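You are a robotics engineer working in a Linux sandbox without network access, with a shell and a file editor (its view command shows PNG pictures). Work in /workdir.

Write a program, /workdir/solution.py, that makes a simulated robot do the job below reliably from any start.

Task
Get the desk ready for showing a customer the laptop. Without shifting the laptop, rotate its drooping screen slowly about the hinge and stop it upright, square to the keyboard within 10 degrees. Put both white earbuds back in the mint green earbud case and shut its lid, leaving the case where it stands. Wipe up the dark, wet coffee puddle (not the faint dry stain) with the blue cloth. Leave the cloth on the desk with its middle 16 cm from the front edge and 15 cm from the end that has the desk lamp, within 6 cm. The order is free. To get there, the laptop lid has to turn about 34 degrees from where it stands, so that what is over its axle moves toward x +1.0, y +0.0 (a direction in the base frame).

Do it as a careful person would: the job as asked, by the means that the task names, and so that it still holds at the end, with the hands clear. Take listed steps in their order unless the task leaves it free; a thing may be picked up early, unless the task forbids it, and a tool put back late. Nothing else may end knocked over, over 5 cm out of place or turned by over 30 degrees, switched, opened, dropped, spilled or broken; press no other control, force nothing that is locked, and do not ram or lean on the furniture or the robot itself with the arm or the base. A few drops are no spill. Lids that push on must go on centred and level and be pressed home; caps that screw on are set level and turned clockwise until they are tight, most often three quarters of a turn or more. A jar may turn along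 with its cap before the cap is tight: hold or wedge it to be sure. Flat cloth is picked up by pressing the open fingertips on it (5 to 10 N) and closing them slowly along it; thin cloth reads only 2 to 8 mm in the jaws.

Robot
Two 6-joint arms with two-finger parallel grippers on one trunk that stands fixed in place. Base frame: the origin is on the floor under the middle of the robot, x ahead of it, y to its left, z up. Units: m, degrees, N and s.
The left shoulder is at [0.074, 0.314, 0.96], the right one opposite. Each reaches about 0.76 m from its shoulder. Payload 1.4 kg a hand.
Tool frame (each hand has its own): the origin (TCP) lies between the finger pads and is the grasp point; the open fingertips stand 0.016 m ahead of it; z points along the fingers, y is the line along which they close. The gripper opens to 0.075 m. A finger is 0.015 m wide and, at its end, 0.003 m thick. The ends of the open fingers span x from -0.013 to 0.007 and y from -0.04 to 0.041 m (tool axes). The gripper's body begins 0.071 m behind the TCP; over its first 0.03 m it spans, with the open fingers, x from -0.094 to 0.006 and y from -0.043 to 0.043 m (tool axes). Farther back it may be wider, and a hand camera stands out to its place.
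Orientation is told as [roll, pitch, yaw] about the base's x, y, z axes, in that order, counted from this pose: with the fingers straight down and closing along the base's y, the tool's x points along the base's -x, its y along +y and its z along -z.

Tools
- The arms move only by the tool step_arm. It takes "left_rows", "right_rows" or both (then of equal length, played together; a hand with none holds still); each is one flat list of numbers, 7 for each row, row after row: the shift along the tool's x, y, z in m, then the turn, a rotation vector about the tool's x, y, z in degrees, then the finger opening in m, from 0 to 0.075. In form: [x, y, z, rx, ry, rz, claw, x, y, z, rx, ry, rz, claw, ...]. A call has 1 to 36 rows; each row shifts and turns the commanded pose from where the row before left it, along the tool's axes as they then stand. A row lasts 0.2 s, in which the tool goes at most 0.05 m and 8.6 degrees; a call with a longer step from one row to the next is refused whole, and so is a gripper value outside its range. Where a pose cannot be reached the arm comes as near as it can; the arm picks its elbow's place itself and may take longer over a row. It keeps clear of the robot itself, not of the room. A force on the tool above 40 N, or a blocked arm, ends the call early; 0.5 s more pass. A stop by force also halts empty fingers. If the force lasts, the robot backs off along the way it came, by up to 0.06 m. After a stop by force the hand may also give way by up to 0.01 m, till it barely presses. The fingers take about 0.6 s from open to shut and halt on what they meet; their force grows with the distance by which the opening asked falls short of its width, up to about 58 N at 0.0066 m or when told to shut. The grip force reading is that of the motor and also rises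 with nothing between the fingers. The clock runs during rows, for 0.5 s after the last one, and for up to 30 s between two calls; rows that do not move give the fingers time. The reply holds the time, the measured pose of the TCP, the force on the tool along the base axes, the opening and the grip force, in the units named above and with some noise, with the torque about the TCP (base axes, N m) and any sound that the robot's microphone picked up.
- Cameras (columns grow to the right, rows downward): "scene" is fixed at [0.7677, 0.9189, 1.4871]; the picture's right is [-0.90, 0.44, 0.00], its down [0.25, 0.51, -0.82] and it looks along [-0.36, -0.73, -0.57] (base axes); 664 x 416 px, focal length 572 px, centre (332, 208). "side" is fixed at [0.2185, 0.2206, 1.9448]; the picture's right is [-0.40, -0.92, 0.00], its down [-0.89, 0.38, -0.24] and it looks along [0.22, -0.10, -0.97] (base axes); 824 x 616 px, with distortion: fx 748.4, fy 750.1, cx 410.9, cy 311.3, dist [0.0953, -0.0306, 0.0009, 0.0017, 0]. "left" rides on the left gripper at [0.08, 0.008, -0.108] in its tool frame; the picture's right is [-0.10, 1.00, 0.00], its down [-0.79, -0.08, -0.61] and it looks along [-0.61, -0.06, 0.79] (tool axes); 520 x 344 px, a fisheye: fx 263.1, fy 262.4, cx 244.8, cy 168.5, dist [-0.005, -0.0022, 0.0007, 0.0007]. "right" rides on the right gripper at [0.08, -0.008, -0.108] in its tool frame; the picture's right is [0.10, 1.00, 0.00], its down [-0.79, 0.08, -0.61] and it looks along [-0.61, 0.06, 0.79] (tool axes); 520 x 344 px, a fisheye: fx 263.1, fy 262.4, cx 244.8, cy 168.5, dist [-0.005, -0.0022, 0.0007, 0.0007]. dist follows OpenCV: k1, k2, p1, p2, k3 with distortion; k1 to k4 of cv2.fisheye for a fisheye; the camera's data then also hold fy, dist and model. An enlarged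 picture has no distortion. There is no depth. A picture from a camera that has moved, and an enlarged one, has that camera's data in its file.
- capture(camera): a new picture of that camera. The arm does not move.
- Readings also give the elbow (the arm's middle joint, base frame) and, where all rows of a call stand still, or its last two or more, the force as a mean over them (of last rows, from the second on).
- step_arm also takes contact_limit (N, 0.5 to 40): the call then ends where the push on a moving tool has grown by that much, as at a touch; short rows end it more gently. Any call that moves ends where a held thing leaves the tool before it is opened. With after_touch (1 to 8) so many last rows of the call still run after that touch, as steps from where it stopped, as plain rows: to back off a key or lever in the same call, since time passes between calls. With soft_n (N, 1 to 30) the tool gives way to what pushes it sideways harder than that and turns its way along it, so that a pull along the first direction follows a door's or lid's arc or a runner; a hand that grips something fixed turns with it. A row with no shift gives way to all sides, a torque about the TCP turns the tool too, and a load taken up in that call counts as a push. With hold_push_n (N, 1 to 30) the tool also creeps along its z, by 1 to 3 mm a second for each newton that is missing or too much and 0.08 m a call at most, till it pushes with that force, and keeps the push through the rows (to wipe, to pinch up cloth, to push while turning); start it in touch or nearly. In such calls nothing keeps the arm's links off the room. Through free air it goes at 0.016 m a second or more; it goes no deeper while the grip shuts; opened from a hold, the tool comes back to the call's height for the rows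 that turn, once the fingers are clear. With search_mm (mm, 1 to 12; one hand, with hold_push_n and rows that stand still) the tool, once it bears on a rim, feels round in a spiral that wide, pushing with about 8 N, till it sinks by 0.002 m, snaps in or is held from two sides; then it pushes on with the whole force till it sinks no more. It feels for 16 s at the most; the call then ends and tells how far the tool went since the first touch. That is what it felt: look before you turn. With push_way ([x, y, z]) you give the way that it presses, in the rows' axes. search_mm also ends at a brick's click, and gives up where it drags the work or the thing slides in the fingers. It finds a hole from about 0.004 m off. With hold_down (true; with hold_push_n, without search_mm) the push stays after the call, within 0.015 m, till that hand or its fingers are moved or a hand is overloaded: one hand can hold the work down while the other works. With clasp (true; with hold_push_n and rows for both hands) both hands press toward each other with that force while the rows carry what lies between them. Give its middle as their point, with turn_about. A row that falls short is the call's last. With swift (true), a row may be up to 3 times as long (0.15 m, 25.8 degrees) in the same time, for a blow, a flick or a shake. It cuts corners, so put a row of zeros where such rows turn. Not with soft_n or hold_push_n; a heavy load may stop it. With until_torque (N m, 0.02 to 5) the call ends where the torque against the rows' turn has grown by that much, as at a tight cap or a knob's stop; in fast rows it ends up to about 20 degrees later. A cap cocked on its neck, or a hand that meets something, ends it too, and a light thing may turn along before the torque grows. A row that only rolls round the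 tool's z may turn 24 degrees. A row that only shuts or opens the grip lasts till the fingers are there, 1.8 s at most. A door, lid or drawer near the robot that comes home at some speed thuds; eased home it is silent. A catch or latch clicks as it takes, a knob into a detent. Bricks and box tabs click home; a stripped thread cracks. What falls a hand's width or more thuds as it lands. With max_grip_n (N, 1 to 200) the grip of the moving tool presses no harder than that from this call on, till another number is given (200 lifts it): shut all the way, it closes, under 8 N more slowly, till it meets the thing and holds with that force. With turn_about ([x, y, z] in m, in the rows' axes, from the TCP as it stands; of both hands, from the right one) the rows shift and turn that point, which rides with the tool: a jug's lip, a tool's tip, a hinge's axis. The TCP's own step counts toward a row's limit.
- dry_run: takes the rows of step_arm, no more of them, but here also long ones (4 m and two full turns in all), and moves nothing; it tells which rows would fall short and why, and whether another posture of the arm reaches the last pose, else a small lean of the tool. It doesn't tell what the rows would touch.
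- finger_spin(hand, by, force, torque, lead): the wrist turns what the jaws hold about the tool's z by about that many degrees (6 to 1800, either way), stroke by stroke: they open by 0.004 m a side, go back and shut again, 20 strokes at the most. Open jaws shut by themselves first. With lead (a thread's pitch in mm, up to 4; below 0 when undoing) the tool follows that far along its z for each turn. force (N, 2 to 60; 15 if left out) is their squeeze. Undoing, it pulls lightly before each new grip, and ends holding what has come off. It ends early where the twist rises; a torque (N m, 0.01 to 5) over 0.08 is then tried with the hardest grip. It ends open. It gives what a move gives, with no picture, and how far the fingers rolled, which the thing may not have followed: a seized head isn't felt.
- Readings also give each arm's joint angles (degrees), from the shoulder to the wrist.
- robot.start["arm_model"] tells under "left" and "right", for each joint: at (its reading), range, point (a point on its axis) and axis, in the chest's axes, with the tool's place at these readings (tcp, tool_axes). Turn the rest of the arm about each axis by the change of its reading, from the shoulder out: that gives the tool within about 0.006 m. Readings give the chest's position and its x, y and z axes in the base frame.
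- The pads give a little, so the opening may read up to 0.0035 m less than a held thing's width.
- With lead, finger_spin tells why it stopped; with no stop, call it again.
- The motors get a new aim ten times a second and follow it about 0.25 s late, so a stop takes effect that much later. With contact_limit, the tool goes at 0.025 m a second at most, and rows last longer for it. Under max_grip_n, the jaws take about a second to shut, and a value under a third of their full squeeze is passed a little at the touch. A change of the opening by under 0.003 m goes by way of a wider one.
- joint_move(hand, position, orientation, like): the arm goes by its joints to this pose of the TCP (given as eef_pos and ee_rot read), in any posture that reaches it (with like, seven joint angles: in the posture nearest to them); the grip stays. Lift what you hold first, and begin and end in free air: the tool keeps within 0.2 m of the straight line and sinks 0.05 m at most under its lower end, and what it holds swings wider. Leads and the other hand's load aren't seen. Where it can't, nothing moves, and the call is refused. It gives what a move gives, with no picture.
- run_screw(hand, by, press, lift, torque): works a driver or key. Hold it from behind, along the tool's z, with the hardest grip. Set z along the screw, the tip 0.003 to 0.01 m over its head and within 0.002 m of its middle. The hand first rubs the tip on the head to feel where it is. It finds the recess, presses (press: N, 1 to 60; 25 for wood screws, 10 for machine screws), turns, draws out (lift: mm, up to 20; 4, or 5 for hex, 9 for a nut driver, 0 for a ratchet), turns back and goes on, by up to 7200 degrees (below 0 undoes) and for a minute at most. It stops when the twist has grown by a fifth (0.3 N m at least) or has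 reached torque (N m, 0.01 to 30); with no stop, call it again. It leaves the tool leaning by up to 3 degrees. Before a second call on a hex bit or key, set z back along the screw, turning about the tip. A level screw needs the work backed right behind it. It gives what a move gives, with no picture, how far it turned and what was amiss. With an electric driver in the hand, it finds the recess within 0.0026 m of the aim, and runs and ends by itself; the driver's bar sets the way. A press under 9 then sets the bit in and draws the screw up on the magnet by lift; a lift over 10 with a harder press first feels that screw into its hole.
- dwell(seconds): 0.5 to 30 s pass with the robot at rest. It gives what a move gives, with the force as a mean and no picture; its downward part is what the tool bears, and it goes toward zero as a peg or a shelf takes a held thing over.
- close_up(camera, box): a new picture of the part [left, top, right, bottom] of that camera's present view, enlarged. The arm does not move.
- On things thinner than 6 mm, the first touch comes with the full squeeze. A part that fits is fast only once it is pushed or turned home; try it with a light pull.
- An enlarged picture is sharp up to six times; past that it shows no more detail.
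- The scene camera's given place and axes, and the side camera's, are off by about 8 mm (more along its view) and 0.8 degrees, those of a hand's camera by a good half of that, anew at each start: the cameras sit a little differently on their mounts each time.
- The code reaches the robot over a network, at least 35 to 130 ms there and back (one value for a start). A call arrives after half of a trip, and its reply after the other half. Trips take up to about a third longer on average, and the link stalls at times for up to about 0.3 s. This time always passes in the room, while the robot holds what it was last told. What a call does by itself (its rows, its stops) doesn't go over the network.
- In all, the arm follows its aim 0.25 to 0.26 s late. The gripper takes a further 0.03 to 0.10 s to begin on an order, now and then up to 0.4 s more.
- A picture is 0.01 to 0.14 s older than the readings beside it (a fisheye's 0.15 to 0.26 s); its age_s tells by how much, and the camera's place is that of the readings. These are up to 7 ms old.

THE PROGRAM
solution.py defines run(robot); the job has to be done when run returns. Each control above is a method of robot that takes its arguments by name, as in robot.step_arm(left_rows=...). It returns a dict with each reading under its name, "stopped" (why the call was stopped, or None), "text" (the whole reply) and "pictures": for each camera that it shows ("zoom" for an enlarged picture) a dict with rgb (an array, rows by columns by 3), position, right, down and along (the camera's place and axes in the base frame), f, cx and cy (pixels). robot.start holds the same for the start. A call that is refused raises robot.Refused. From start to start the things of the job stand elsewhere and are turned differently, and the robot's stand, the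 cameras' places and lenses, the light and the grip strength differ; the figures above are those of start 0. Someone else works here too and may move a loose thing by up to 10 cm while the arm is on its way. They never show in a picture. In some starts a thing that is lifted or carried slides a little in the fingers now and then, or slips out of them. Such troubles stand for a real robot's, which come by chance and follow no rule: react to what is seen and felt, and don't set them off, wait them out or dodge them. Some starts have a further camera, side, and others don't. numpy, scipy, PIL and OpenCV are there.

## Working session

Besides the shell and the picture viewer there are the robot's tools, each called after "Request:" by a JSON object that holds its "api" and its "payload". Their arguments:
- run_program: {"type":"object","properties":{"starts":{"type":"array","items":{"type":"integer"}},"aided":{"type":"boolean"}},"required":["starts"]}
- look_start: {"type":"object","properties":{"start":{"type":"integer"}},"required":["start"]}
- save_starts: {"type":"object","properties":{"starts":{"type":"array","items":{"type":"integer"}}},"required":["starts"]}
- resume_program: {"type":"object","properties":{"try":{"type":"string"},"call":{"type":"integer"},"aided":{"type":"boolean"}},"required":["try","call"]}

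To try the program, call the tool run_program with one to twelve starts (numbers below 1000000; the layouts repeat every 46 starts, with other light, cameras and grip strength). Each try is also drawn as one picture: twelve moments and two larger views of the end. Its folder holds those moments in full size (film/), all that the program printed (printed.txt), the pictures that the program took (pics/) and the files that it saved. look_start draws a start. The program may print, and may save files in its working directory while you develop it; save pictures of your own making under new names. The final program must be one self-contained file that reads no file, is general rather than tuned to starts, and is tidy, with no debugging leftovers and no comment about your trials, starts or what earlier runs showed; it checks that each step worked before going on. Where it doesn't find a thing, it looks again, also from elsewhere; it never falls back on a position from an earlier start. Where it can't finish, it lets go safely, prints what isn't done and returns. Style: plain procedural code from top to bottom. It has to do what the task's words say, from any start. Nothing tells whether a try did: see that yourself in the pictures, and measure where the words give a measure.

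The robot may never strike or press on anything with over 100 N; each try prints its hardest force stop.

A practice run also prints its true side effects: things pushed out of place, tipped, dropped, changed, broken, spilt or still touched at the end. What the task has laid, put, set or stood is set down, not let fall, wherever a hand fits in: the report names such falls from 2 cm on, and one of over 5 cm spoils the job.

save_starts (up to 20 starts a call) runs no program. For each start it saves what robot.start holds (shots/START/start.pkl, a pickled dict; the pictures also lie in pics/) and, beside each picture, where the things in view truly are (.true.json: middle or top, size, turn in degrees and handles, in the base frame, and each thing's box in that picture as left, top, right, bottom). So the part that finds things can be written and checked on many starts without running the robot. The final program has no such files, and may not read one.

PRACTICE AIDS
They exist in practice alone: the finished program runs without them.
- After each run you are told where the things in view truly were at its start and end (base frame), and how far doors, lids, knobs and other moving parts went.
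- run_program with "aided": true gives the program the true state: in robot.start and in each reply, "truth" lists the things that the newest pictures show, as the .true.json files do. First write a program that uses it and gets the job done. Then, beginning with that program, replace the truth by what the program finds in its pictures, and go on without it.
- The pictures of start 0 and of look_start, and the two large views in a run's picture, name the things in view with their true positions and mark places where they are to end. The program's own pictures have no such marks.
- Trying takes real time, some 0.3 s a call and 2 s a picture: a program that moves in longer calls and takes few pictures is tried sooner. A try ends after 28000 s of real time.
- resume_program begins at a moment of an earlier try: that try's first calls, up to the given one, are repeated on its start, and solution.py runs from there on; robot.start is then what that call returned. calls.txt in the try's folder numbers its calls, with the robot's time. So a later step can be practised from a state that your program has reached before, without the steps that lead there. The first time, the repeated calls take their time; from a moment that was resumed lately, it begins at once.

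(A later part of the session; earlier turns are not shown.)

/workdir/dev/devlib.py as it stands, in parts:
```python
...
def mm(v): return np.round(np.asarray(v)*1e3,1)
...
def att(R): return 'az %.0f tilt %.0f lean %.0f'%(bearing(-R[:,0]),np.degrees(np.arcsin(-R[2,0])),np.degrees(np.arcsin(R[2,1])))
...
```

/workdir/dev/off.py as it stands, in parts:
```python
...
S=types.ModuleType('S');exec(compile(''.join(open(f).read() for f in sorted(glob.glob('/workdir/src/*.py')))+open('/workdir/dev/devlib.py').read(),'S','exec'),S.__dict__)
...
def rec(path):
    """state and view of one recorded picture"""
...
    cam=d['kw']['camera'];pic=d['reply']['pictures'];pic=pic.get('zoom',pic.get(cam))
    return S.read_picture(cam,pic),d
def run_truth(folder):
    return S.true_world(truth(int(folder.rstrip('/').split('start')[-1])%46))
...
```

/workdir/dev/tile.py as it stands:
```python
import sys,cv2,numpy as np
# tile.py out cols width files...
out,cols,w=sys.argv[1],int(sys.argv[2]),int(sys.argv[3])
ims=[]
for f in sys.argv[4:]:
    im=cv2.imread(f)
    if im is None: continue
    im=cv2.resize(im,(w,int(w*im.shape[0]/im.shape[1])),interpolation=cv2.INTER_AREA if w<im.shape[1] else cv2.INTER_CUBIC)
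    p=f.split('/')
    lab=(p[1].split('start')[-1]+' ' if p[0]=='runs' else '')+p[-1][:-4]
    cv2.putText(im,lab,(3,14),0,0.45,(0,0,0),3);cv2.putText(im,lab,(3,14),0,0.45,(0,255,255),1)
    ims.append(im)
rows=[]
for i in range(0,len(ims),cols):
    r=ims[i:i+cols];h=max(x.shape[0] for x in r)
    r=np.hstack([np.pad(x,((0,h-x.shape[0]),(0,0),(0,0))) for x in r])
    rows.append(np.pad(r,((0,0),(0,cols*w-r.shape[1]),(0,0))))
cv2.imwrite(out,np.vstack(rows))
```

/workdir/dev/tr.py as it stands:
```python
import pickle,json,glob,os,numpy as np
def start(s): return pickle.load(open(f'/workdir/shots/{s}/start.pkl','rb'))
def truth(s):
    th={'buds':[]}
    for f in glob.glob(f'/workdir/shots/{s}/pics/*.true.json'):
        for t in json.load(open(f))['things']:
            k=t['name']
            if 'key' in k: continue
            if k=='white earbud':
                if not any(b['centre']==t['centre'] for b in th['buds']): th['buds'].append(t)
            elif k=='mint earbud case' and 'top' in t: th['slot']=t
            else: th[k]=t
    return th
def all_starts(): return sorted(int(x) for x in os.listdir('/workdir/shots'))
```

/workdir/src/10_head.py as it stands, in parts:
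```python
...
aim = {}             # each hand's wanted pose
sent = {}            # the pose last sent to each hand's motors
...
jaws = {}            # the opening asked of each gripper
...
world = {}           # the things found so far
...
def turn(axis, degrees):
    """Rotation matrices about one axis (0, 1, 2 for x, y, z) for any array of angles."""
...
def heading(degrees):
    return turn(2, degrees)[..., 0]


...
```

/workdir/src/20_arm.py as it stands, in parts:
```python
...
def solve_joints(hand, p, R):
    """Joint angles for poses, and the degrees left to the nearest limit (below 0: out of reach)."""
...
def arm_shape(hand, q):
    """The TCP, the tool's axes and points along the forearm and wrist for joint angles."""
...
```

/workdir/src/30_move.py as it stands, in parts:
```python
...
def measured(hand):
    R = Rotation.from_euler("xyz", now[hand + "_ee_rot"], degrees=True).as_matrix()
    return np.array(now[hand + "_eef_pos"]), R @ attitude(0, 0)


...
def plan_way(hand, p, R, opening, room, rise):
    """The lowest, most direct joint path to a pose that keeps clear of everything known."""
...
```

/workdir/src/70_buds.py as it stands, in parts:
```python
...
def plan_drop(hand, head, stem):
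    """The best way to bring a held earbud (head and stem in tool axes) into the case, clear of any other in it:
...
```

```bash
cd /workdir; cat dev/devlib.py dev/off.py dev/show.py dev/build.sh dev/e_b.py dev/last.sh; ls runs/018_start8 | head -100 | tr '\n' ' '; cut -c1-200 runs/018_start8/log.txt | sed -n 1,110p
```

```text
# ---------------------------------------------------------------- DEV
import pickle, time
np.set_printoptions(precision=4,suppress=True,linewidth=200)
def truth_of(reply):
    th={'buds':[]}
    for t in reply.get('truth',[]):
        k=t['name']
        if k=='white earbud': th['buds'].append(t)
        elif k=='mint earbud case' and 'top' in t: th['slot']=t
        else: th[k]=t
    return th
def true_world(th):
    w={}
    if 'laptop lid' in th:
        l=th['laptop lid'];w['laptop']=dict(at=np.array(l['pivot']),yaw=np.degrees(np.arctan2(-l['axis'][0],l['axis'][1])),angle=l['now'])
    if 'mint earbud case lid' in th:
        c=th['mint earbud case lid'];yaw=np.degrees(np.arctan2(-c['axis'][0],c['axis'][1]))
        w['case']=dict(at=np.array(c['pivot'])-0.026*heading(yaw),yaw=yaw,angle=c['now'])
    w['buds']=[dict(at=at_height(b['centre'],BUD_Z)-0.008*heading(b['yaw']-90),yaw=b['yaw']-90) for b in th['buds']]
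    if 'desk front corner' in th:
        c=th['desk front corner'];yaw=c['yaw']+90
        w['desk']=dict(at=np.array(c['top'])+turn(2,yaw)@[-0.14,-0.27,0],yaw=yaw)
    return w
def begin(robot):
    now.update(robot.start)
    for h in HANDS: aim[h]=sent[h]=measured(h);jaws[h]=0.075 if now[h+'_gripper_width']>0.07 else now[h+'_gripper_width']
def say(tag,h):
    p,R=measured(h)
    print(f"{tag}: t={now['t']} p={p} e={(p-aim[h][0])*1000} F={now[h+'_contact_force']} w={now[h+'_gripper_width']} gf={now[h+'_grip_force']} stop={now['stopped']}",*[l for l in now['text'].split('\n') if 'sound' in l or 'heard' in l or 'microphone' in l])
def dproj(c,P):
    d=np.asarray(P)-c['position'];X=np.array([d@c['right'],d@c['down'],d@c['along']])
    if c.get('model')=='fisheye':
        r=np.hypot(X[0],X[1]);return c['f']*X[:2]/r*np.arctan2(r,X[2])+[c['cx'],c['cy']]
    return c['f']*X[:2]/X[2]+[c['cx'],c['cy']]
FIX={}
def peek(robot,cam,P,half=0.15):
    if cam in HANDS or cam not in FIX: FIX[cam]=robot.start['pictures'].get(cam) if cam not in HANDS else None
    if FIX[cam] is None: FIX[cam]=robot.capture(camera=cam)['pictures'][cam]
    c=FIX[cam];u,v=dproj(c,P);H,W=c['rgb'].shape[:2]
    hh=min(half*c['f']/np.linalg.norm(P-c['position']),H/2-1);hw=min(hh*W/H,W/2-1) if cam not in HANDS else hh
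    u=np.clip(u,hw,W-hw);v=np.clip(v,hh,H-hh)
    return robot.close_up(camera=cam,box=[int(u-hw),int(v-hh),int(u+hw),int(v+hh)])
def note_cameras(pictures):
    lenses.update(pictures)
    for h in HANDS:
        p,R=measured(h);c=pictures[h]
        camera_in_hand[h]=(R.T@(c['position']-p),R.T@np.column_stack([c[k] for k in('right','down','along')]))
REC=[]
def record(robot):
    """keep every picture with the state at that time"""
    import copy
    class Rec:
        start=robot.start;Refused=robot.Refused
        def __getattr__(s,k):
            f=getattr(robot,k)
            def g(**kw):
                r=f(**kw)
                if r.get('pictures'):
                    REC.append(1);pickle.dump(dict(reply=r,now={k:v for k,v in now.items() if k!='pictures'},kw=kw,world=copy.deepcopy(world),mount=dict(mount),cih=dict(camera_in_hand),aim=dict(aim),tag=TAG[0]),open('rec%03d.pkl'%len(REC),'wb'))
                return r
            return g
    pickle.dump(robot.start,open('start.pkl','wb'))
    return Rec()
TAG=['']

T0=[0]
def trace_calls(*names):
    """log entry and exit of the named functions"""
    for n in names:
        def wrapf(f,n=n):
            def g(*a,**k):
                old=TAG[0];TAG[0]=n
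                try: return f(*a,**k)
                except Trouble as e:
                    if not hasattr(e,'told'): LOG('TROUBLE in',old,n,':',e);e.told=1
                    raise
                finally: TAG[0]=old
            return g
        globals()[n]=wrapf(globals()[n])
def LOG(*a):
    with open('log.txt','a') as f: print('%.0f'%now.get('t',0),'#%d'%len(REC),*a,file=f)
def watch(name,fmt):
    f=globals()[name]
    def g(*a,**k):
        r=f(*a,**k);LOG(name,fmt(r,*a));return r
    globals()[name]=g
def mm(v): return np.round(np.asarray(v)*1e3,1)
def desc(c): return c and ' '.join('%s=%s'%(k,mm(v) if k=='at' else '%.3g'%v) for k,v in c.items())
def att(R): return 'az %.0f tilt %.0f lean %.0f'%(bearing(-R[:,0]),np.degrees(np.arcsin(-R[2,0])),np.degrees(np.arcsin(R[2,1])))
def instrument(robot):
    trace_calls(*[n for n in 'look_at_laptop turn_screen see_case inspect_case see_bud pick_bud drop_in_case hand_over loose_buds pack_bud shut_lid search travel send fetch_cloth pinch_cloth drag_cloth wipe lay_cloth'.split() if n in globals()])
    watch('look_at_laptop',lambda r,*a:desc(r))
    watch('see_case',lambda r,ro,h,*a:'%s %s %s'%(bool(r),h,desc(world['case'])))
    watch('see_bud',lambda r,ro,h,*a:'%s %s %s err %s'%(r,h,desc(world['buds'][0]),mm(measured(h)[0]-aim[h][0])))
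    watch('loose_buds',lambda r,*a:r and [desc(b) for b in r])
    watch('look_into_case',lambda r,*a:[(mm((b['at']-world['case']['at'])@turn(2,world['case']['yaw']))[:2].tolist(),round(float(wrap(b['yaw']-world['case']['yaw']))),round(float(b['edges']),2)) for b in r])
    watch('pick_bud',lambda r,ro,h,*a:'%s %s head %s stem %s w %s'%(h,att(aim[h][1]),mm(r[0]),r[1].round(2),now[h+'_gripper_width']))
    watch('drop_in_case',lambda r,ro,h,*a:'%s %s body %s'%(h,att(aim[h][1]),mm(world['packed'][-1][[0,-1],:2]).tolist()))
    watch('shut_lid',lambda r,*a:'%s %s'%(r,att(aim[r][1])))
    s0=send
    def s1(*a,**k):
        try: s0(*a,**k)
        finally:
            for l in now['text'].split('\n'):
                if 'heard' in l: LOG(l)
    globals()['send']=s1
    return record(robot)
# offline harness: from off import * ; S = the solution's library
import sys,types,glob,numpy as np,cv2
sys.path.insert(0,'/workdir/dev')
from tr import *
np.set_printoptions(precision=4,suppress=True,linewidth=200)
S=types.ModuleType('S');exec(compile(''.join(open(f).read() for f in sorted(glob.glob('/workdir/src/*.py')))+open('/workdir/dev/devlib.py').read(),'S','exec'),S.__dict__)
def reset():
    for d in(S.now,S.aim,S.sent,S.jaws,S.world,S.mount,S.lenses,S.camera_in_hand): d.clear()
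def load(s,cams=('side','scene','left','right')):
    reset();st=start(s);S.begin(types.SimpleNamespace(start=st));S.note_cameras(st['pictures'])
    return {c:S.read_picture(c,st['pictures'][c]) for c in cams},S.true_world(truth(s)),truth(s)
def sheet(ims,cols,out='/workdir/view/a.png',w=None):
    if w: ims=[cv2.resize(i,(w,int(w*i.shape[0]/i.shape[1])),interpolation=cv2.INTER_AREA if i.shape[1]>w else cv2.INTER_CUBIC) for i in ims]
    h=max(i.shape[0] for i in ims);w=max(i.shape[1] for i in ims)
    ims=[np.pad(i,((0,h-i.shape[0]),(0,w-i.shape[1]),(0,0))) for i in ims]
    while len(ims)%cols: ims.append(np.zeros_like(ims[0]))
    cv2.imwrite(out,np.vstack([np.hstack(ims[i:i+cols]) for i in range(0,len(ims),cols)])[:,:,::-1])
def label(im,t): im=np.ascontiguousarray(im);cv2.putText(im,str(t),(4,20),0,0.6,(255,255,0),2);return im
def outline(im,mask,c=(255,0,0)):
    im=np.ascontiguousarray(im).copy();cv2.drawContours(im,cv2.findContours(mask.astype(np.uint8),cv2.RETR_LIST,cv2.CHAIN_APPROX_NONE)[0],-1,c,1);return im
def rec(path):
    """state and view of one recorded picture"""
    d=pickle.load(open(path,'rb'));reset();S.now.update(d.get('now') or fake_now(d));S.now.update(d['reply']);S.world.update(d['world']);S.mount.update(d['mount']);S.camera_in_hand.update(d['cih']);S.aim.update(d['aim'])
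    cam=d['kw']['camera'];pic=d['reply']['pictures'];pic=pic.get('zoom',pic.get(cam))
    return S.read_picture(cam,pic),d
def run_truth(folder):
    return S.true_world(truth(int(folder.rstrip('/').split('start')[-1])%46))
def fake_now(d):
    n={}
    for h in S.HANDS:
        p,R=d['aim'][h];c=d['reply']['pictures'].get(h)
        if c: R=np.column_stack([c[k] for k in('right','down','along')])@d['cih'][h][1].T;p=c['position']-R@d['cih'][h][0]
        n[h+'_eef_pos']=p;n[h+'_ee_rot']=S.Rotation.from_matrix(R@S.attitude(0,0)).as_euler('xyz',degrees=True);n[h+'_gripper_width']=0.075
    return n
from off import *
# show.py run cols width ids...
ims=[]
for i in sys.argv[4:]:
    v,d=rec(glob.glob(f'/workdir/runs/{sys.argv[1]}*/rec{int(i):03d}.pkl')[0] if '_' not in sys.argv[1] else f'/workdir/runs/{sys.argv[1]}/rec{int(i):03d}.pkl')
    ims.append(label(outline(v['rgb'],v['clear']),f"{i} {v['camera']} {d['tag']}"))
sheet(ims,int(sys.argv[2]),w=int(sys.argv[3]))
#!/bin/bash
# build.sh [exp file]: library + dev helpers + experiment, or the final program
cd /workdir
if [ -n "$1" ]; then cat src/[1-8]*.py dev/devlib.py "$1" > solution.py; else cat src/*.py > solution.py; fi
python3 -m py_compile solution.py && wc -l solution.py
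def run(robot):
    robot=instrument(robot)
    get_ready(robot);LOG(desc(world['desk']),mm(mount['left']),mm(mount['right']))
    raise_screen(robot)
    world['puddle']=search(robot,find_puddle,'puddle');world['cloth']=search(robot,find_cloth,'cloth')
    try: pack_case(robot)
    except Trouble as e: print(e)
    let_go(robot)
    for h in HANDS: park(robot,h)
#!/bin/bash
# last.sh [cols] [width]: sheet of the newest run's own pictures
cd /workdir; P=$(ls -d runs/* | sort | tail -1)/pics; python3 dev/tile.py view/a.png ${1:-3} ${2:-500} $(ls $P/*.png | grep -v /000_ | grep "${3:-png}")
calls.txt film film.png log.txt pics printed.txt rec001.pkl rec002.pkl rec003.pkl rec004.pkl rec005.pkl rec006.pkl rec007.pkl rec008.pkl rec009.pkl rec010.pkl rec011.pkl rec012.pkl rec013.pkl rec014.pkl rec015.pkl rec016.pkl rec017.pkl rec018.pkl rec019.pkl rec020.pkl rec021.pkl rec022.pkl rec023.pkl rec024.pkl rec025.pkl rec026.pkl rec027.pkl rec028.pkl rec029.pkl rec030.pkl rec031.pkl rec032.pkl rec033.pkl rec034.pkl rec035.pkl rec036.pkl rec037.pkl rec038.pkl rec039.pkl rec040.pkl rec041.pkl rec042.pkl rec043.pkl rec044.pkl rec045.pkl rec046.pkl rec047.pkl rec048.pkl rec049.pkl rec050.pkl rec051.pkl rec052.pkl rec053.pkl rec054.pkl rec055.pkl rec056.pkl rec057.pkl rec058.pkl rec059.pkl rec060.pkl rec061.pkl rec062.pkl rec063.pkl rec064.pkl rec065.pkl rec066.pkl rec067.pkl rec068.pkl rec069.pkl rec070.pkl rec071.pkl rec072.pkl rec073.pkl rec074.pkl solution.py start.pkl 5 #4 at=[ 314.2 -371.4  750. ] yaw=0.301 [ 2.3  1.7 -4.4] [1.6 5.4 3.2]
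15 #5 look_at_laptop at=[554.1 405.3 767. ] yaw=1.5 angle=56
44 #6 look_at_laptop at=[554.6 404.2 767. ] yaw=1.47 angle=90.5
49 #10 loose_buds ['at=[570.1 108.6 755.6] yaw=207 contrast=0.739 likeness=0.929', 'at=[413.6 -71.5 755.6] yaw=255 contrast=0.631 likeness=0.894']
64 #11 see_bud True left at=[568.6 106.3 755.6] yaw=210 contrast=0.739 likeness=0.929 edges=1.05 err [-1.5  3.1 -2.4]
67 #12 see_bud True left at=[568.8 107.4 755.6] yaw=212 contrast=0.739 likeness=0.929 edges=1.05 err [-2.   1.4 -3.9]
72 #13 see_bud True left at=[563.6 106.3 758.4] yaw=210 contrast=0.739 likeness=0.929 edges=1.05 err [-3.6  1.   3. ]
76 #14 see_bud True left at=[563.1 105.8 758.9] yaw=210 contrast=0.739 likeness=0.929 edges=1.05 err [-2.5  1.3  0.4]
82 #14 pick_bud left az 30 tilt 24 lean 0 head [ 2.6  0.  11.3] stem [ 0.92 -0.   -0.4 ] w 0.0112
92 #16 TROUBLE in drop_in_case see_case : the case is no longer where it was
114 #17 loose_buds ['at=[570.1 109.7 755.6] yaw=210 contrast=0.739 likeness=0.932', 'at=[413.6 -71.5 755.6] yaw=255 contrast=0.632 likeness=0.893']
128 #18 see_bud True left at=[567.5 106.  755.6] yaw=214 contrast=0.739 likeness=0.932 edges=1.05 err [-1.9  1.  -4.8]
131 #19 see_bud True left at=[568.  108.  755.6] yaw=214 contrast=0.739 likeness=0.932 edges=1.05 err [-1.3  3.1 -3.9]
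135 #20 see_bud True left at=[563.  106.6 758.4] yaw=214 contrast=0.739 likeness=0.932 edges=1.05 err [-1.4  0.8  2.9]
140 #21 see_bud True left at=[563.9 106.8 758.1] yaw=212 contrast=0.739 likeness=0.932 edges=1.04 err [-4.   1.3 -0.2]
144 #22 see_bud True left at=[562.7 106.9 758.6] yaw=214 contrast=0.739 likeness=0.932 edges=1.04 err [-2.4  0.   0.3]
150 #22 pick_bud left az 34 tilt 24 lean 0 head [ 2.4  0.  11.3] stem [ 0.92 -0.   -0.4 ] w 0.0114
160 #24 TROUBLE in drop_in_case see_case : the case is no longer where it was
182 #25 loose_buds ['at=[413.6 -72.3 755.6] yaw=252 contrast=0.63 likeness=0.93', 'at=[568.7 105.6 755.6] yaw=213 contrast=0.735 likeness=0.919']
191 #26 see_bud True right at=[399.3 -73.2 755.6] yaw=252 contrast=0.63 likeness=0.93 edges=1.05 err [-0.5  1.7 -4. ]
194 #27 see_bud True right at=[400.7 -75.5 755.6] yaw=252 contrast=0.63 likeness=0.93 edges=1.04 err [-2.3 -2.1 -3.4]
198 #28 see_bud True right at=[402.4 -75.3 753.3] yaw=250 contrast=0.63 likeness=0.93 edges=1 err [-7.1 -5.3 -1.4]
203 #29 see_bud True right at=[403.1 -73.2 753.3] yaw=250 contrast=0.63 likeness=0.93 edges=0.968 err [-4.7 -3.4  0.1]
209 #29 pick_bud right az 72 tilt 24 lean -5 head [ 1.8  0.  13.1] stem [ 0.92 -0.   -0.39] w 0.011
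214 #31 see_case True right at=[532.3 -12.4 759.2] yaw=193 angle=106 misfit=1.05 share=0.867
219 #32 see_case False right at=[576.5  22.2 777.4] yaw=178 angle=104 misfit=0.968 share=0.679
232 #34 TROUBLE in drop_in_case see_case : the case is no longer where it was
248 #35 loose_buds ['at=[418.9 -71.8 755.6] yaw=246 contrast=0.634 likeness=0.934', 'at=[568.7 105.6 755.6] yaw=213 contrast=0.738 likeness=0.918']
257 #36 see_bud True right at=[406.6 -71.2 755.6] yaw=246 contrast=0.634 likeness=0.934 edges=1.04 err [-0.   0.4 -2.3]
261 #37 see_bud True right at=[408.6 -72.4 755.6] yaw=246 contrast=0.634 likeness=0.934 edges=1.05 err [-0.2 -1.3 -1. ]
266 #38 see_bud True right at=[409.9 -73.4 754.7] yaw=246 contrast=0.634 likeness=0.934 edges=1.04 err [-6.2 -3.2 -0.7]
270 #39 see_bud True right at=[410.2 -73.4 755. ] yaw=246 contrast=0.634 likeness=0.934 edges=1.05 err [-1.2 -3.   0.2]
275 #40 see_bud True right at=[409.8 -73.7 755.1] yaw=246 contrast=0.634 likeness=0.934 edges=1.05 err [-1.  -1.6  0. ]
279 #41 see_bud True right at=[409.7 -73.  754.8] yaw=246 contrast=0.634 likeness=0.934 edges=1.05 err [-3.6 -0.8 -0.2]
285 #41 pick_bud right az 66 tilt 12 lean -0 head [ 0.1 -0.  11.5] stem [ 0.98  0.   -0.2 ] w 0.011
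290 #43 TROUBLE in drop_in_case see_case : the case is no longer where it was
306 #44 loose_buds ['at=[417.8 -71.  755.6] yaw=249 contrast=0.626 likeness=0.926', 'at=[568.7 105.6 755.6] yaw=213 contrast=0.738 likeness=0.918']
315 #45 see_bud True right at=[404.7 -71.3 755.6] yaw=248 contrast=0.626 likeness=0.926 edges=1.04 err [ 1.5  3.8 -2.3]
318 #46 see_bud True right at=[406.4 -72.2 755.6] yaw=248 contrast=0.626 likeness=0.926 edges=1.05 err [ 0.5  0.6 -3.1]
323 #47 see_bud True right at=[408.1 -73.6 754.8] yaw=248 contrast=0.626 likeness=0.926 edges=1.04 err [-4.6 -3.4 -0.5]
327 #48 see_bud True right at=[408.1 -73.2 755. ] yaw=248 contrast=0.626 likeness=0.926 edges=1.05 err [-3.9 -2.6  0.1]
333 #48 pick_bud right az 68 tilt 12 lean 0 head [ 1.7  0.  11.3] stem [ 0.98  0.   -0.2 ] w 0.0112
338 #50 TROUBLE in drop_in_case see_case : the case is no longer where it was
354 #51 loose_buds ['at=[419.9 -69.9 755.6] yaw=243 contrast=0.638 likeness=0.935', 'at=[568.7 105.6 755.6] yaw=213 contrast=0.739 likeness=0.919']
363 #52 see_bud True right at=[407.9 -69.3 755.6] yaw=246 contrast=0.638 likeness=0.935 edges=1.04 err [ 3.4  0.3 -1.5]
366 #53 see_bud True right at=[408.9 -69.9 755.6] yaw=246 contrast=0.638 likeness=0.935 edges=1.05 err [-0.9 -0.  -1.7]
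370 #54 see_bud True right at=[409.5 -70.2 754.7] yaw=246 contrast=0.638 likeness=0.935 edges=1.05 err [-5.8 -1.7 -0.7]
374 #55 see_bud True right at=[409.8 -70.1 755. ] yaw=246 contrast=0.638 likeness=0.935 edges=1.05 err [-2.3 -0.1  0.2]
379 #56 see_bud True right at=[409.8 -70.  754.8] yaw=246 contrast=0.638 likeness=0.935 edges=1.05 err [-1.9 -0.6 -0.2]
384 #56 pick_bud right az 66 tilt 12 lean 0 head [ 0.6  0.  11.4] stem [ 0.98  0.   -0.2 ] w 0.011
390 #58 TROUBLE in drop_in_case see_case : the case is no longer where it was
406 #59 loose_buds ['at=[569.1 106.  755.6] yaw=213 contrast=0.738 likeness=0.936', 'at=[420.7 -69.2 755.6] yaw=246 contrast=0.637 likeness=0.916']
419 #60 see_bud True left at=[570.8 103.  755.6] yaw=212 contrast=0.738 likeness=0.936 edges=1.04 err [-2.1  1.7 -6.2]
422 #61 see_bud True left at=[567.6 103.3 755.6] yaw=212 contrast=0.738 likeness=0.936 edges=1.05 err [-1.6  0.7 -2.5]
427 #62 see_bud True left at=[565.3 104.6 756.8] yaw=214 contrast=0.738 likeness=0.936 edges=1.05 err [-5.3  2.6  2. ]
431 #63 see_bud True left at=[565.8 104.3 757. ] yaw=212 contrast=0.738 likeness=0.936 edges=1.05 err [-2.5  0.9  0.5]
437 #63 pick_bud left az 32 tilt 18 lean -6 head [ 2.6  0.  12.7] stem [ 0.95 -0.01 -0.3 ] w 0.011
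439 #64 see_case True left at=[584.6  14.  766. ] yaw=170 angle=115 misfit=1.35 share=0.907
445 #65 see_case False left at=[646.3 -39.6 788.8] yaw=178 angle=142 misfit=1.74 share=0.902
445 #65 TROUBLE in pack_bud drop_in_case : the earbud cannot be brought into the case
467 #66 loose_buds ['at=[570.2 102.3 755.6] yaw=216 contrast=0.736 likeness=0.941', 'at=[420.8 -69.5 755.6] yaw=246 contrast=0.638 likeness=0.928']
480 #67 see_bud True left at=[571.9 100.  755.6] yaw=218 contrast=0.736 likeness=0.941 edges=1.05 err [ 2.1 -0.1 -3. ]
483 #68 see_bud True left at=[572.1 103.8 755.6] yaw=220 contrast=0.736 likeness=0.941 edges=1.05 err [-1.7  1.6 -2.7]
487 #69 see_bud True left at=[566.4 101.2 756.8] yaw=218 contrast=0.736 likeness=0.941 edges=1.05 err [-4.2  1.7  2. ]
492 #70 see_bud True left at=[565.6  99.7 757.3] yaw=218 contrast=0.736 likeness=0.941 edges=1.05 err [-3.   2.2  0.6]
496 #71 see_bud True left at=[565.3 100.1 757.1] yaw=218 contrast=0.736 likeness=0.941 edges=1.05 err [-2.1  1.7 -0.1]
502 #71 pick_bud left az 38 tilt 18 lean -6 head [ 1.7  0.  13. ] stem [ 0.95 -0.01 -0.31] w 0.011
505 #72 see_case True left at=[589.8  -0.3 767.4] yaw=171 angle=116 misfit=1.53 share=0.998
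510 #73 see_case True left at=[595.9 -19.5 774.7] yaw=174 angle=114 misfit=1.37 share=0.826
527 #73 drop_in_case left az 13 tilt 24 lean -16 body [[-6.7, -8.3], [12.0, -5.0]]
535 #74 see_case True left at=[587.4 -15.7 775.9] yaw=172 angle=110 misfit=1.32 share=0.999
535 #74 look_into_case [([-3.4, -8.1], -100, 0.93)]
```

```bash
cd /workdir/dev; python3 show.py 018 4 380 15 16 30 31 32 64 65 33
```

```text
(no output)
```

View /workdir/view/a.png

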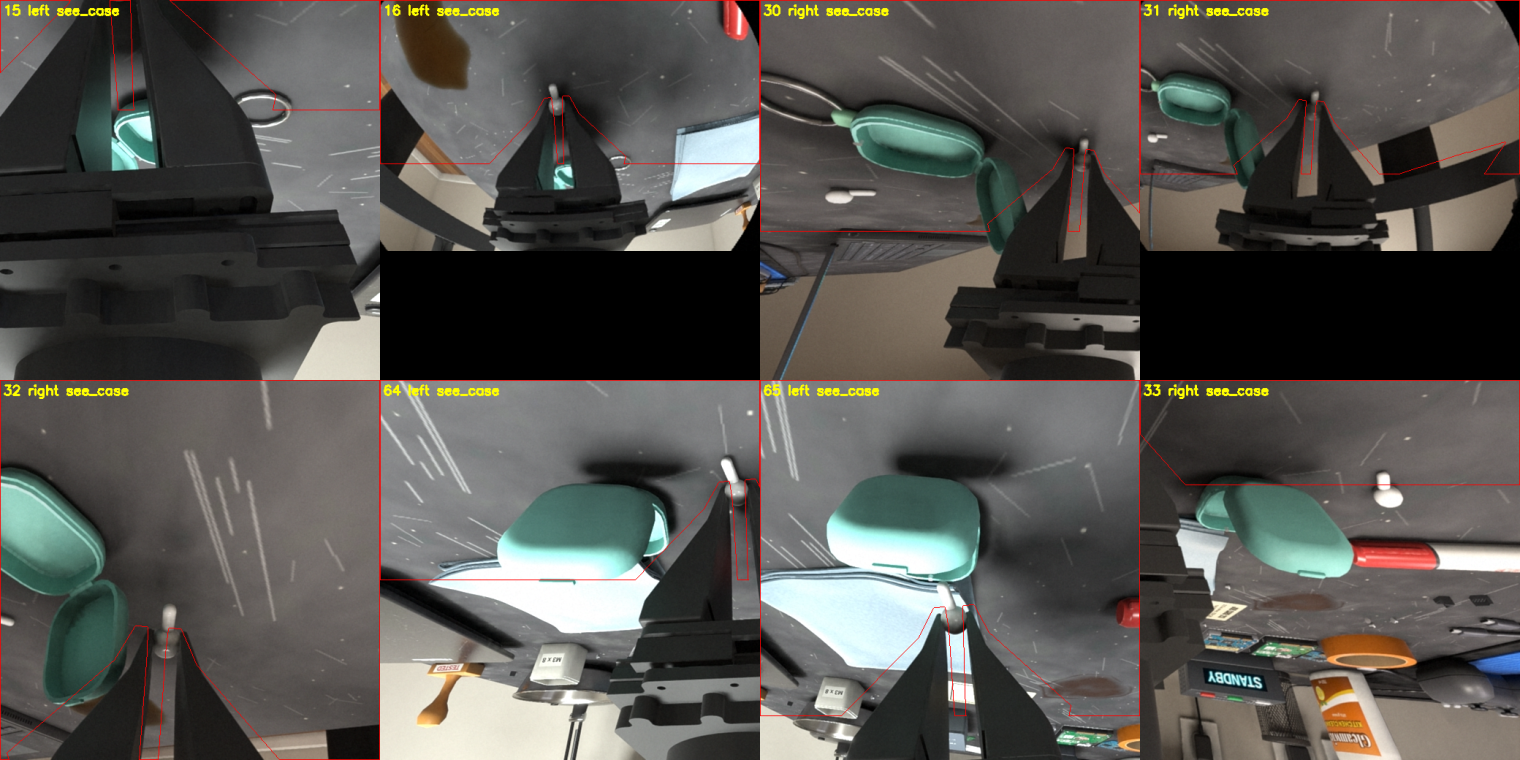

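```bash
cd /workdir/dev; cat > t12.py <<'E'
from off import *
print(run_truth('/workdir/runs/018_start8')['case'])
for i in (8,9,10,11,14,15,25,26,29,30,32,33,59,63,64,65):
    v,d=rec(f'/workdir/runs/018_start8/rec{i:03d}.pkl')
    h=v['camera']
    print(i,h,d['tag'],S.desc(d['world'].get('case')), (S.mm(d['aim'][h][0]),S.mm(S.measured(h)[0]),S.att(d['aim'][h][1])) if h in S.HANDS else '')
E
python3 t12.py
```

```text
{'at': array([ 0.5031, -0.0252,  0.763 ]), 'yaw': np.float64(-164.8459319496874), 'angle': 110.5}
8 side search None 
9 side search None 
10 side search at=[510.2 -26.9 763. ] yaw=196 angle=111 misfit=0.759 share=0.993 
11 left see_bud at=[510.2 -26.8 763. ] yaw=196 angle=112 misfit=0.789 share=0.993 (array([566.7, 106.8, 846.9]), array([565.2, 109.9, 844.5]), 'az 27 tilt 24 lean -0')
14 left see_bud at=[503.7 -29.1 763. ] yaw=196 angle=112 misfit=0.789 share=0.993 (array([563.9, 103.2, 769.9]), array([561.4, 104.5, 770.3]), 'az 30 tilt 24 lean 0')
15 left see_case at=[503.2 -29.6 763. ] yaw=196 angle=112 misfit=0.789 share=0.993 (array([462. ,  15.8, 720.6]), array([498.9,  56.7, 766.7]), 'az -97 tilt 17 lean -12')
25 side search at=[502.8 -29.6 763. ] yaw=196 angle=112 misfit=0.724 share=0.993 
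26 right see_bud at=[510.2 -26.8 763. ] yaw=196 angle=112 misfit=0.724 share=0.993 (array([411. , -75.8, 847.5]), array([410.5, -74.1, 843.5]), 'az 72 tilt 24 lean -5')
29 right see_bud at=[499.  -29.8 763. ] yaw=196 angle=112 misfit=0.724 share=0.993 (array([407.3, -73.2, 766.1]), array([402.6, -76.6, 766.2]), 'az 72 tilt 24 lean -5')
30 right see_case at=[499.7 -27.7 763. ] yaw=196 angle=112 misfit=0.724 share=0.993 (array([455.5, -51.3, 729.9]), array([460.4, -55.1, 769.2]), 'az 128 tilt 28 lean 11')
32 right see_case at=[532.3 -12.4 759.2] yaw=193 angle=106 misfit=1.05 share=0.867 (array([533.9,  -5.2, 798.8]), array([524.4, -10.9, 814.4]), 'az 136 tilt 24 lean -5')
33 right see_case at=[576.5  22.2 777.4] yaw=178 angle=104 misfit=0.968 share=0.679 (array([528.1, -29.8, 719.2]), array([489.6, -71.5, 766.6]), 'az -13 tilt 10 lean 5')
59 side search at=[576.   22.9 763. ] yaw=174 angle=105 misfit=0.66 share=0.992 
63 left see_bud at=[582.2  21.5 763. ] yaw=174 angle=105 misfit=0.662 share=0.992 (array([567.7, 101.4, 769.6]), array([565.2, 102.3, 770.1]), 'az 32 tilt 18 lean -6')
64 left see_case at=[582.7  21.2 763. ] yaw=174 angle=105 misfit=0.662 share=0.992 (array([528.7,  67.1, 710.2]), array([561.2,  79.3, 766.6]), 'az 6 tilt 8 lean -1')
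65 left see_case at=[584.6  14.  766. ] yaw=170 angle=115 misfit=1.35 share=0.907 (array([589.3,  23.5, 805.4]), array([594.8,  22.7, 816.3]), 'az 9 tilt 24 lean -11')
```

```bash
cd /workdir/dev; cat > t12.py <<'E'
from off import *
v,d=rec(f'/workdir/runs/018_start8/rec014.pkl')
S.world['buds']=S.world['buds'][1:]
for h in S.HANDS: S.sent[h]=S.aim[h];S.jaws[h]=0
S.aim['left']=(S.aim['left'][0]+[0,0,0.026],S.aim['left'][1])
head=np.array([2.6,0,11.3])/1000;stem=np.array([.92,0,-.4])
cost,R,axis=S.plan_drop('left',head,stem);case=S.world['case']
print(cost,S.att(R),axis)
p=case["at"] + S.turn(2, case["yaw"]) @ axis[0] + 0.003 * S.UP - R @ head
print(p,S.solve_joints('left',p,R))
p=p+0.028*S.UP-0.025*S.heading(case['yaw'])
print(p,S.solve_joints('left',p,R))
w=S.plan_way('left',p,R,0.011,0.022,0)
for q in w: print(q,S.arm_shape('left',q)[0])
E
python3 t12.py; sed -n 1,200p ../runs/018_start8/calls.txt | sed -n 45,60p | cut -c1-220
```

```text
2.678485740696808 az -104 tilt 24 lean 5 [[-0.0025  0.0103  0.    ]
 [-0.0047  0.0061  0.    ]
 [-0.0069  0.0019  0.    ]
 [-0.0091 -0.0023  0.    ]
 [-0.0113 -0.0065  0.    ]]
[ 0.5083 -0.0359  0.7773] (array([-34.8936,  68.5132,  30.3635,  52.4129, -19.8857,  65.0795]), np.float64(8.716433136999502))
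[ 0.5323 -0.0289  0.8053] (array([-32.8689,  80.4597,   0.    ,  71.5486, -20.3958,  67.1665]), np.float64(-7.162246016724061))
[-23.6766  63.5701  35.6097  52.2861  19.1294 -51.1736] [0.5639 0.1032 0.7959]
[-23.6766  62.5837  32.9424  55.9398  19.1294 -51.1736] [0.5639 0.1032 0.8159]
[-28.2727  71.5217  25.9712  63.7442  -0.6332   7.9964] [0.5006 0.0679 0.7675]
[-32.8689  80.4597  19.      71.5486 -20.3958  67.1665] [0.4623 0.0163 0.7206]
[-32.8689  80.4597  19.      71.5486 -20.3958  67.1665] [0.4623 0.0163 0.7206]
45 102.7 s step_arm
46 114.0 s step_arm
47 114.1 s capture
48 127.6 s step_arm
49 127.7 s close_up
50 130.6 s step_arm
51 130.7 s close_up
52 132.5 s step_arm
53 135.1 s step_arm
54 135.2 s close_up
55 136.9 s step_arm
56 137.9 s step_arm
57 139.8 s step_arm
58 139.9 s close_up
59 141.5 s step_arm
60 142.2 s step_arm
```

```bash
cd /workdir
cat dev/e_cloth.py dev/lay.py dev/tr.py; python3 - <<'E'
import sys;sys.path.insert(0,'dev')
from off import *
th=truth(0)
for k,v in th.items():
    if k!='buds': print(k,{a:b for a,b in v.items() if a not in('name','box')})
E
ls runs; cat runs/010_start39/printed.txt | cut -c1-150 | tail -20; ls runs/010_start39/pics
```

```text
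def run(robot):
    begin(robot);th=truth_of(robot.start);world.update(true_world(th))
    h='right';c=np.array(th['folded blue wiping cloth']['centre'])
    D=world['desk'];desk=lambda x,y,z=0: D['at']+turn(2,D['yaw'])@[x,y,z]
    az=bearing(c-SHOULDER[h]);R=attitude(az,38)
    g=at_height(c-heading(az)*0.015,0.754);p=g-R@TIP_FRONT
    travel(robot,h,p+0.03*UP,R)
    slide(robot,h,*pressing(h,p,R,-7*UP),step=0.008,rest=2)
    for w in np.linspace(0.075,0,6)[1:]: shift(robot,h,np.zeros(3),opening=float(w),rest=1)
    slide(robot,h,p,R)
    shift(robot,h,0.15*UP-0.03*heading(az))
    R=attitude(10,32,10);pud=desk(0.105,0.53)
    print(solve_joints(h,pud+0.03*UP,R))
    for k in range(3):
        travel(robot,h,pud+0.16*UP,R)
        p=pud+0.012*UP-R@TIP_FRONT
        slide(robot,h,*pressing(h,p,R,-5*UP),rest=5);say('low',h);peek(robot,'scene',pud+0.02*UP,0.12)
        a=np.arange(0,720,20.);rad=0.03*np.minimum(1,np.minimum(a+20,720-a)/120)
        P,Rs=zip(*[pressing(h,p+r*heading(x),R,-5*UP+3*heading(x+90)) for x,r in zip(a,rad)])
        t=time.time();follow(robot,h,P[:18],Rs[:18]);say('half',h);follow(robot,h,P[18:],Rs[18:]);say('end',h);print(time.time()-t)
        slide(robot,h,p+0.14*UP,R);peek(robot,'scene',pud+0.06*UP,0.12)
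        travel(robot,h,desk(0.16,0.25,0.16),attitude(10,15));peek(robot,'side',pud,0.09)
    R=attitude(10,15);a=desk(0.16,0.15)
    travel(robot,h,a+0.16*UP,R)
    slide(robot,h,a+0.035*UP,R)
    set_jaws(robot,h,0.06)
    slide(robot,h,a+0.12*UP,R);r=peek(robot,'scene',a+0.05*UP,0.15)
from off import *
for s in range(46):
    V,W,th=load(s,());d=W['desk'];f=lambda p:((p-d['at'])@S.turn(2,d['yaw']))[:2]
    c=np.array(th['folded blue wiping cloth']['centre'])
    print(s,d['at'][:2].round(2),int(round(d['yaw'])),'L',S.aim['left'][0][:2].round(2),'R',S.aim['right'][0][:2].round(2),'cloth r %.2f %.2f'%(S.apart(c,S.SHOULDER['right']),S.apart(c,S.SHOULDER['left'])),'case',f(W['case']['at']).round(2))
for tilt in (20,30,35,38,40,42,45):
    r=np.arange(0.1,0.8,0.005);R=S.attitude(0,tilt);p=S.at_height(S.SHOULDER['right'],0.754)+r[:,None]*S.heading(0)-R@S.TIP_FRONT
    ok=(S.solve_joints('right',p,R)[1]>1);print(tilt,r[ok].min(),r[ok].max(),S.clearance('right',p[ok][-1],R,0.075,('desk',)))
import pickle,json,glob,os,numpy as np
def start(s): return pickle.load(open(f'/workdir/shots/{s}/start.pkl','rb'))
def truth(s):
    th={'buds':[]}
    for f in glob.glob(f'/workdir/shots/{s}/pics/*.true.json'):
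        for t in json.load(open(f))['things']:
            k=t['name']
            if 'key' in k: continue
            if k=='white earbud':
                if not any(b['centre']==t['centre'] for b in th['buds']): th['buds'].append(t)
            elif k=='mint earbud case' and 'top' in t: th['slot']=t
            else: th[k]=t
    return th
def all_starts(): return sorted(int(x) for x in os.listdir('/workdir/shots'))
laptop lid {'centre': [0.555, 0.4, 0.844], 'handles': [[0.504, 0.4, 0.919]], 'moves': 'turns', 'axis': [0.0, 1.0, 0.0], 'pivot': [0.604, 0.4, 0.767], 'now': 55.9, 'shut_open': [0.0, 115.0]}
slot {'top': [0.482, 0.02, 0.752], 'size': [0.042, 0.044], 'yaw': -97.0}
mint earbud case lid {'centre': [0.526, 0.015, 0.785], 'handles': [[0.528, 0.015, 0.812]], 'moves': 'turns', 'axis': [0.11, 0.99, 0.0], 'pivot': [0.508, 0.017, 0.763], 'now': 110.5, 'shut_open': [0.0, 125.0]}
folded blue wiping cloth {'centre': [0.74, -0.035, 0.753], 'corners': [[0.827, -0.098, 0.751], [0.802, 0.049, 0.751], [0.653, 0.029, 0.751], [0.679, -0.12, 0.751]], 'top_z': 0.765, 'own_corners': [[0.653, 0.029, 0.751], [0.653, 0.022, 0.753], [0.657, 0.024, 0.754], [0.661, 0.027, 0.756]], 'lies_open': 0.27}
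desk front corner {'top': [0.5, -0.1, 0.75], 'size': [0.48, 0.25], 'yaw': -90.0}
004_start0
005_start0
006_start0
006_start6
008_start11
009_start39
010_start39
011_start8
012_start0
012_start8
013_start0
013_start8
014_start0
015_start10
015_start3
015_start42
016_start8
017_start8
018_start8
(array([ 58.2939,  53.851 ,  61.8224,  20.8421, -15.9072,  41.173 ]), np.float64(47.7793722946454))
low: t=28.5 p=[0.3546 0.1477 0.7886] e=[ 6.2875 10.8034 37.0277] F=[-4.0, -5.4, 10.8] w=0.0055 gf=35.8 stop=None
half: t=32.9 p=[0.388  0.1524 0.7865] e=[ 5.527   4.458  23.4814] F=[-2.3, -3.0, 5.6] w=0.0055 gf=35.5 stop=None
end: t=37.1 p=[0.374  0.1575 0.786 ] e=[14.1436  1.1813 22.2791] F=[-3.5, -8.0, 5.8] w=0.0055 gf=35.7 stop=None
70.01315569877625
low: t=51.6 p=[0.355  0.1488 0.7888] e=[ 6.6875 11.9034 37.2277] F=[-2.3, -3.8, 10.5] w=0.0055 gf=35.1 stop=None
half: t=56.0 p=[0.3852 0.1517 0.7867] e=[ 2.727   3.758  23.6814] F=[-5.2, -7.5, 6.2] w=0.0055 gf=36.1 stop=None
end: t=60.3 p=[0.3741 0.1576 0.7862] e=[14.2436  1.2813 22.4791] F=[-2.8, -8.5, 5.1] w=0.0055 gf=36.0 stop=None
53.81701111793518
low: t=74.8 p=[0.3543 0.1484 0.7886] e=[ 5.9875 11.5034 37.0277] F=[-2.5, -1.7, 10.8] w=0.0055 gf=35.6 stop=None
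half: t=79.1 p=[0.3893 0.1538 0.786 ] e=[ 6.827   5.858  22.9814] F=[-3.7, -6.9, 6.0] w=0.0055 gf=35.3 stop=None
end: t=83.4 p=[0.3736 0.1568 0.7862] e=[13.7436  0.4813 22.4791] F=[-2.4, -6.8, 4.9] w=0.0055 gf=35.4 stop=None
54.15082263946533
000_left.json
000_left.png
000_right.json
000_right.png
000_scene.json
000_scene.png
000_side.json
000_side.png
016_zoom.json
016_zoom.png
022_zoom.json
022_zoom.png
024_zoom.json
024_zoom.png
028_zoom.json
028_zoom.png
034_zoom.json
034_zoom.png
036_zoom.json
036_zoom.png
040_zoom.json
040_zoom.png
046_zoom.json
046_zoom.png
048_zoom.json
048_zoom.png
055_zoom.json
055_zoom.png
```

```bash
cd /workdir; python3 dev/tile.py view/a.png 4 390 runs/010_start39/pics/0[1-5]*_zoom.png $(ls runs/009_start39/pics/*zoom.png | tail -6); ls runs/009_start39/pics/*zoom.png | tail -6
```

```text
runs/009_start39/pics/024_zoom.png
runs/009_start39/pics/027_zoom.png
runs/009_start39/pics/029_zoom.png
runs/009_start39/pics/032_zoom.png
runs/009_start39/pics/034_zoom.png
runs/009_start39/pics/038_zoom.png
```

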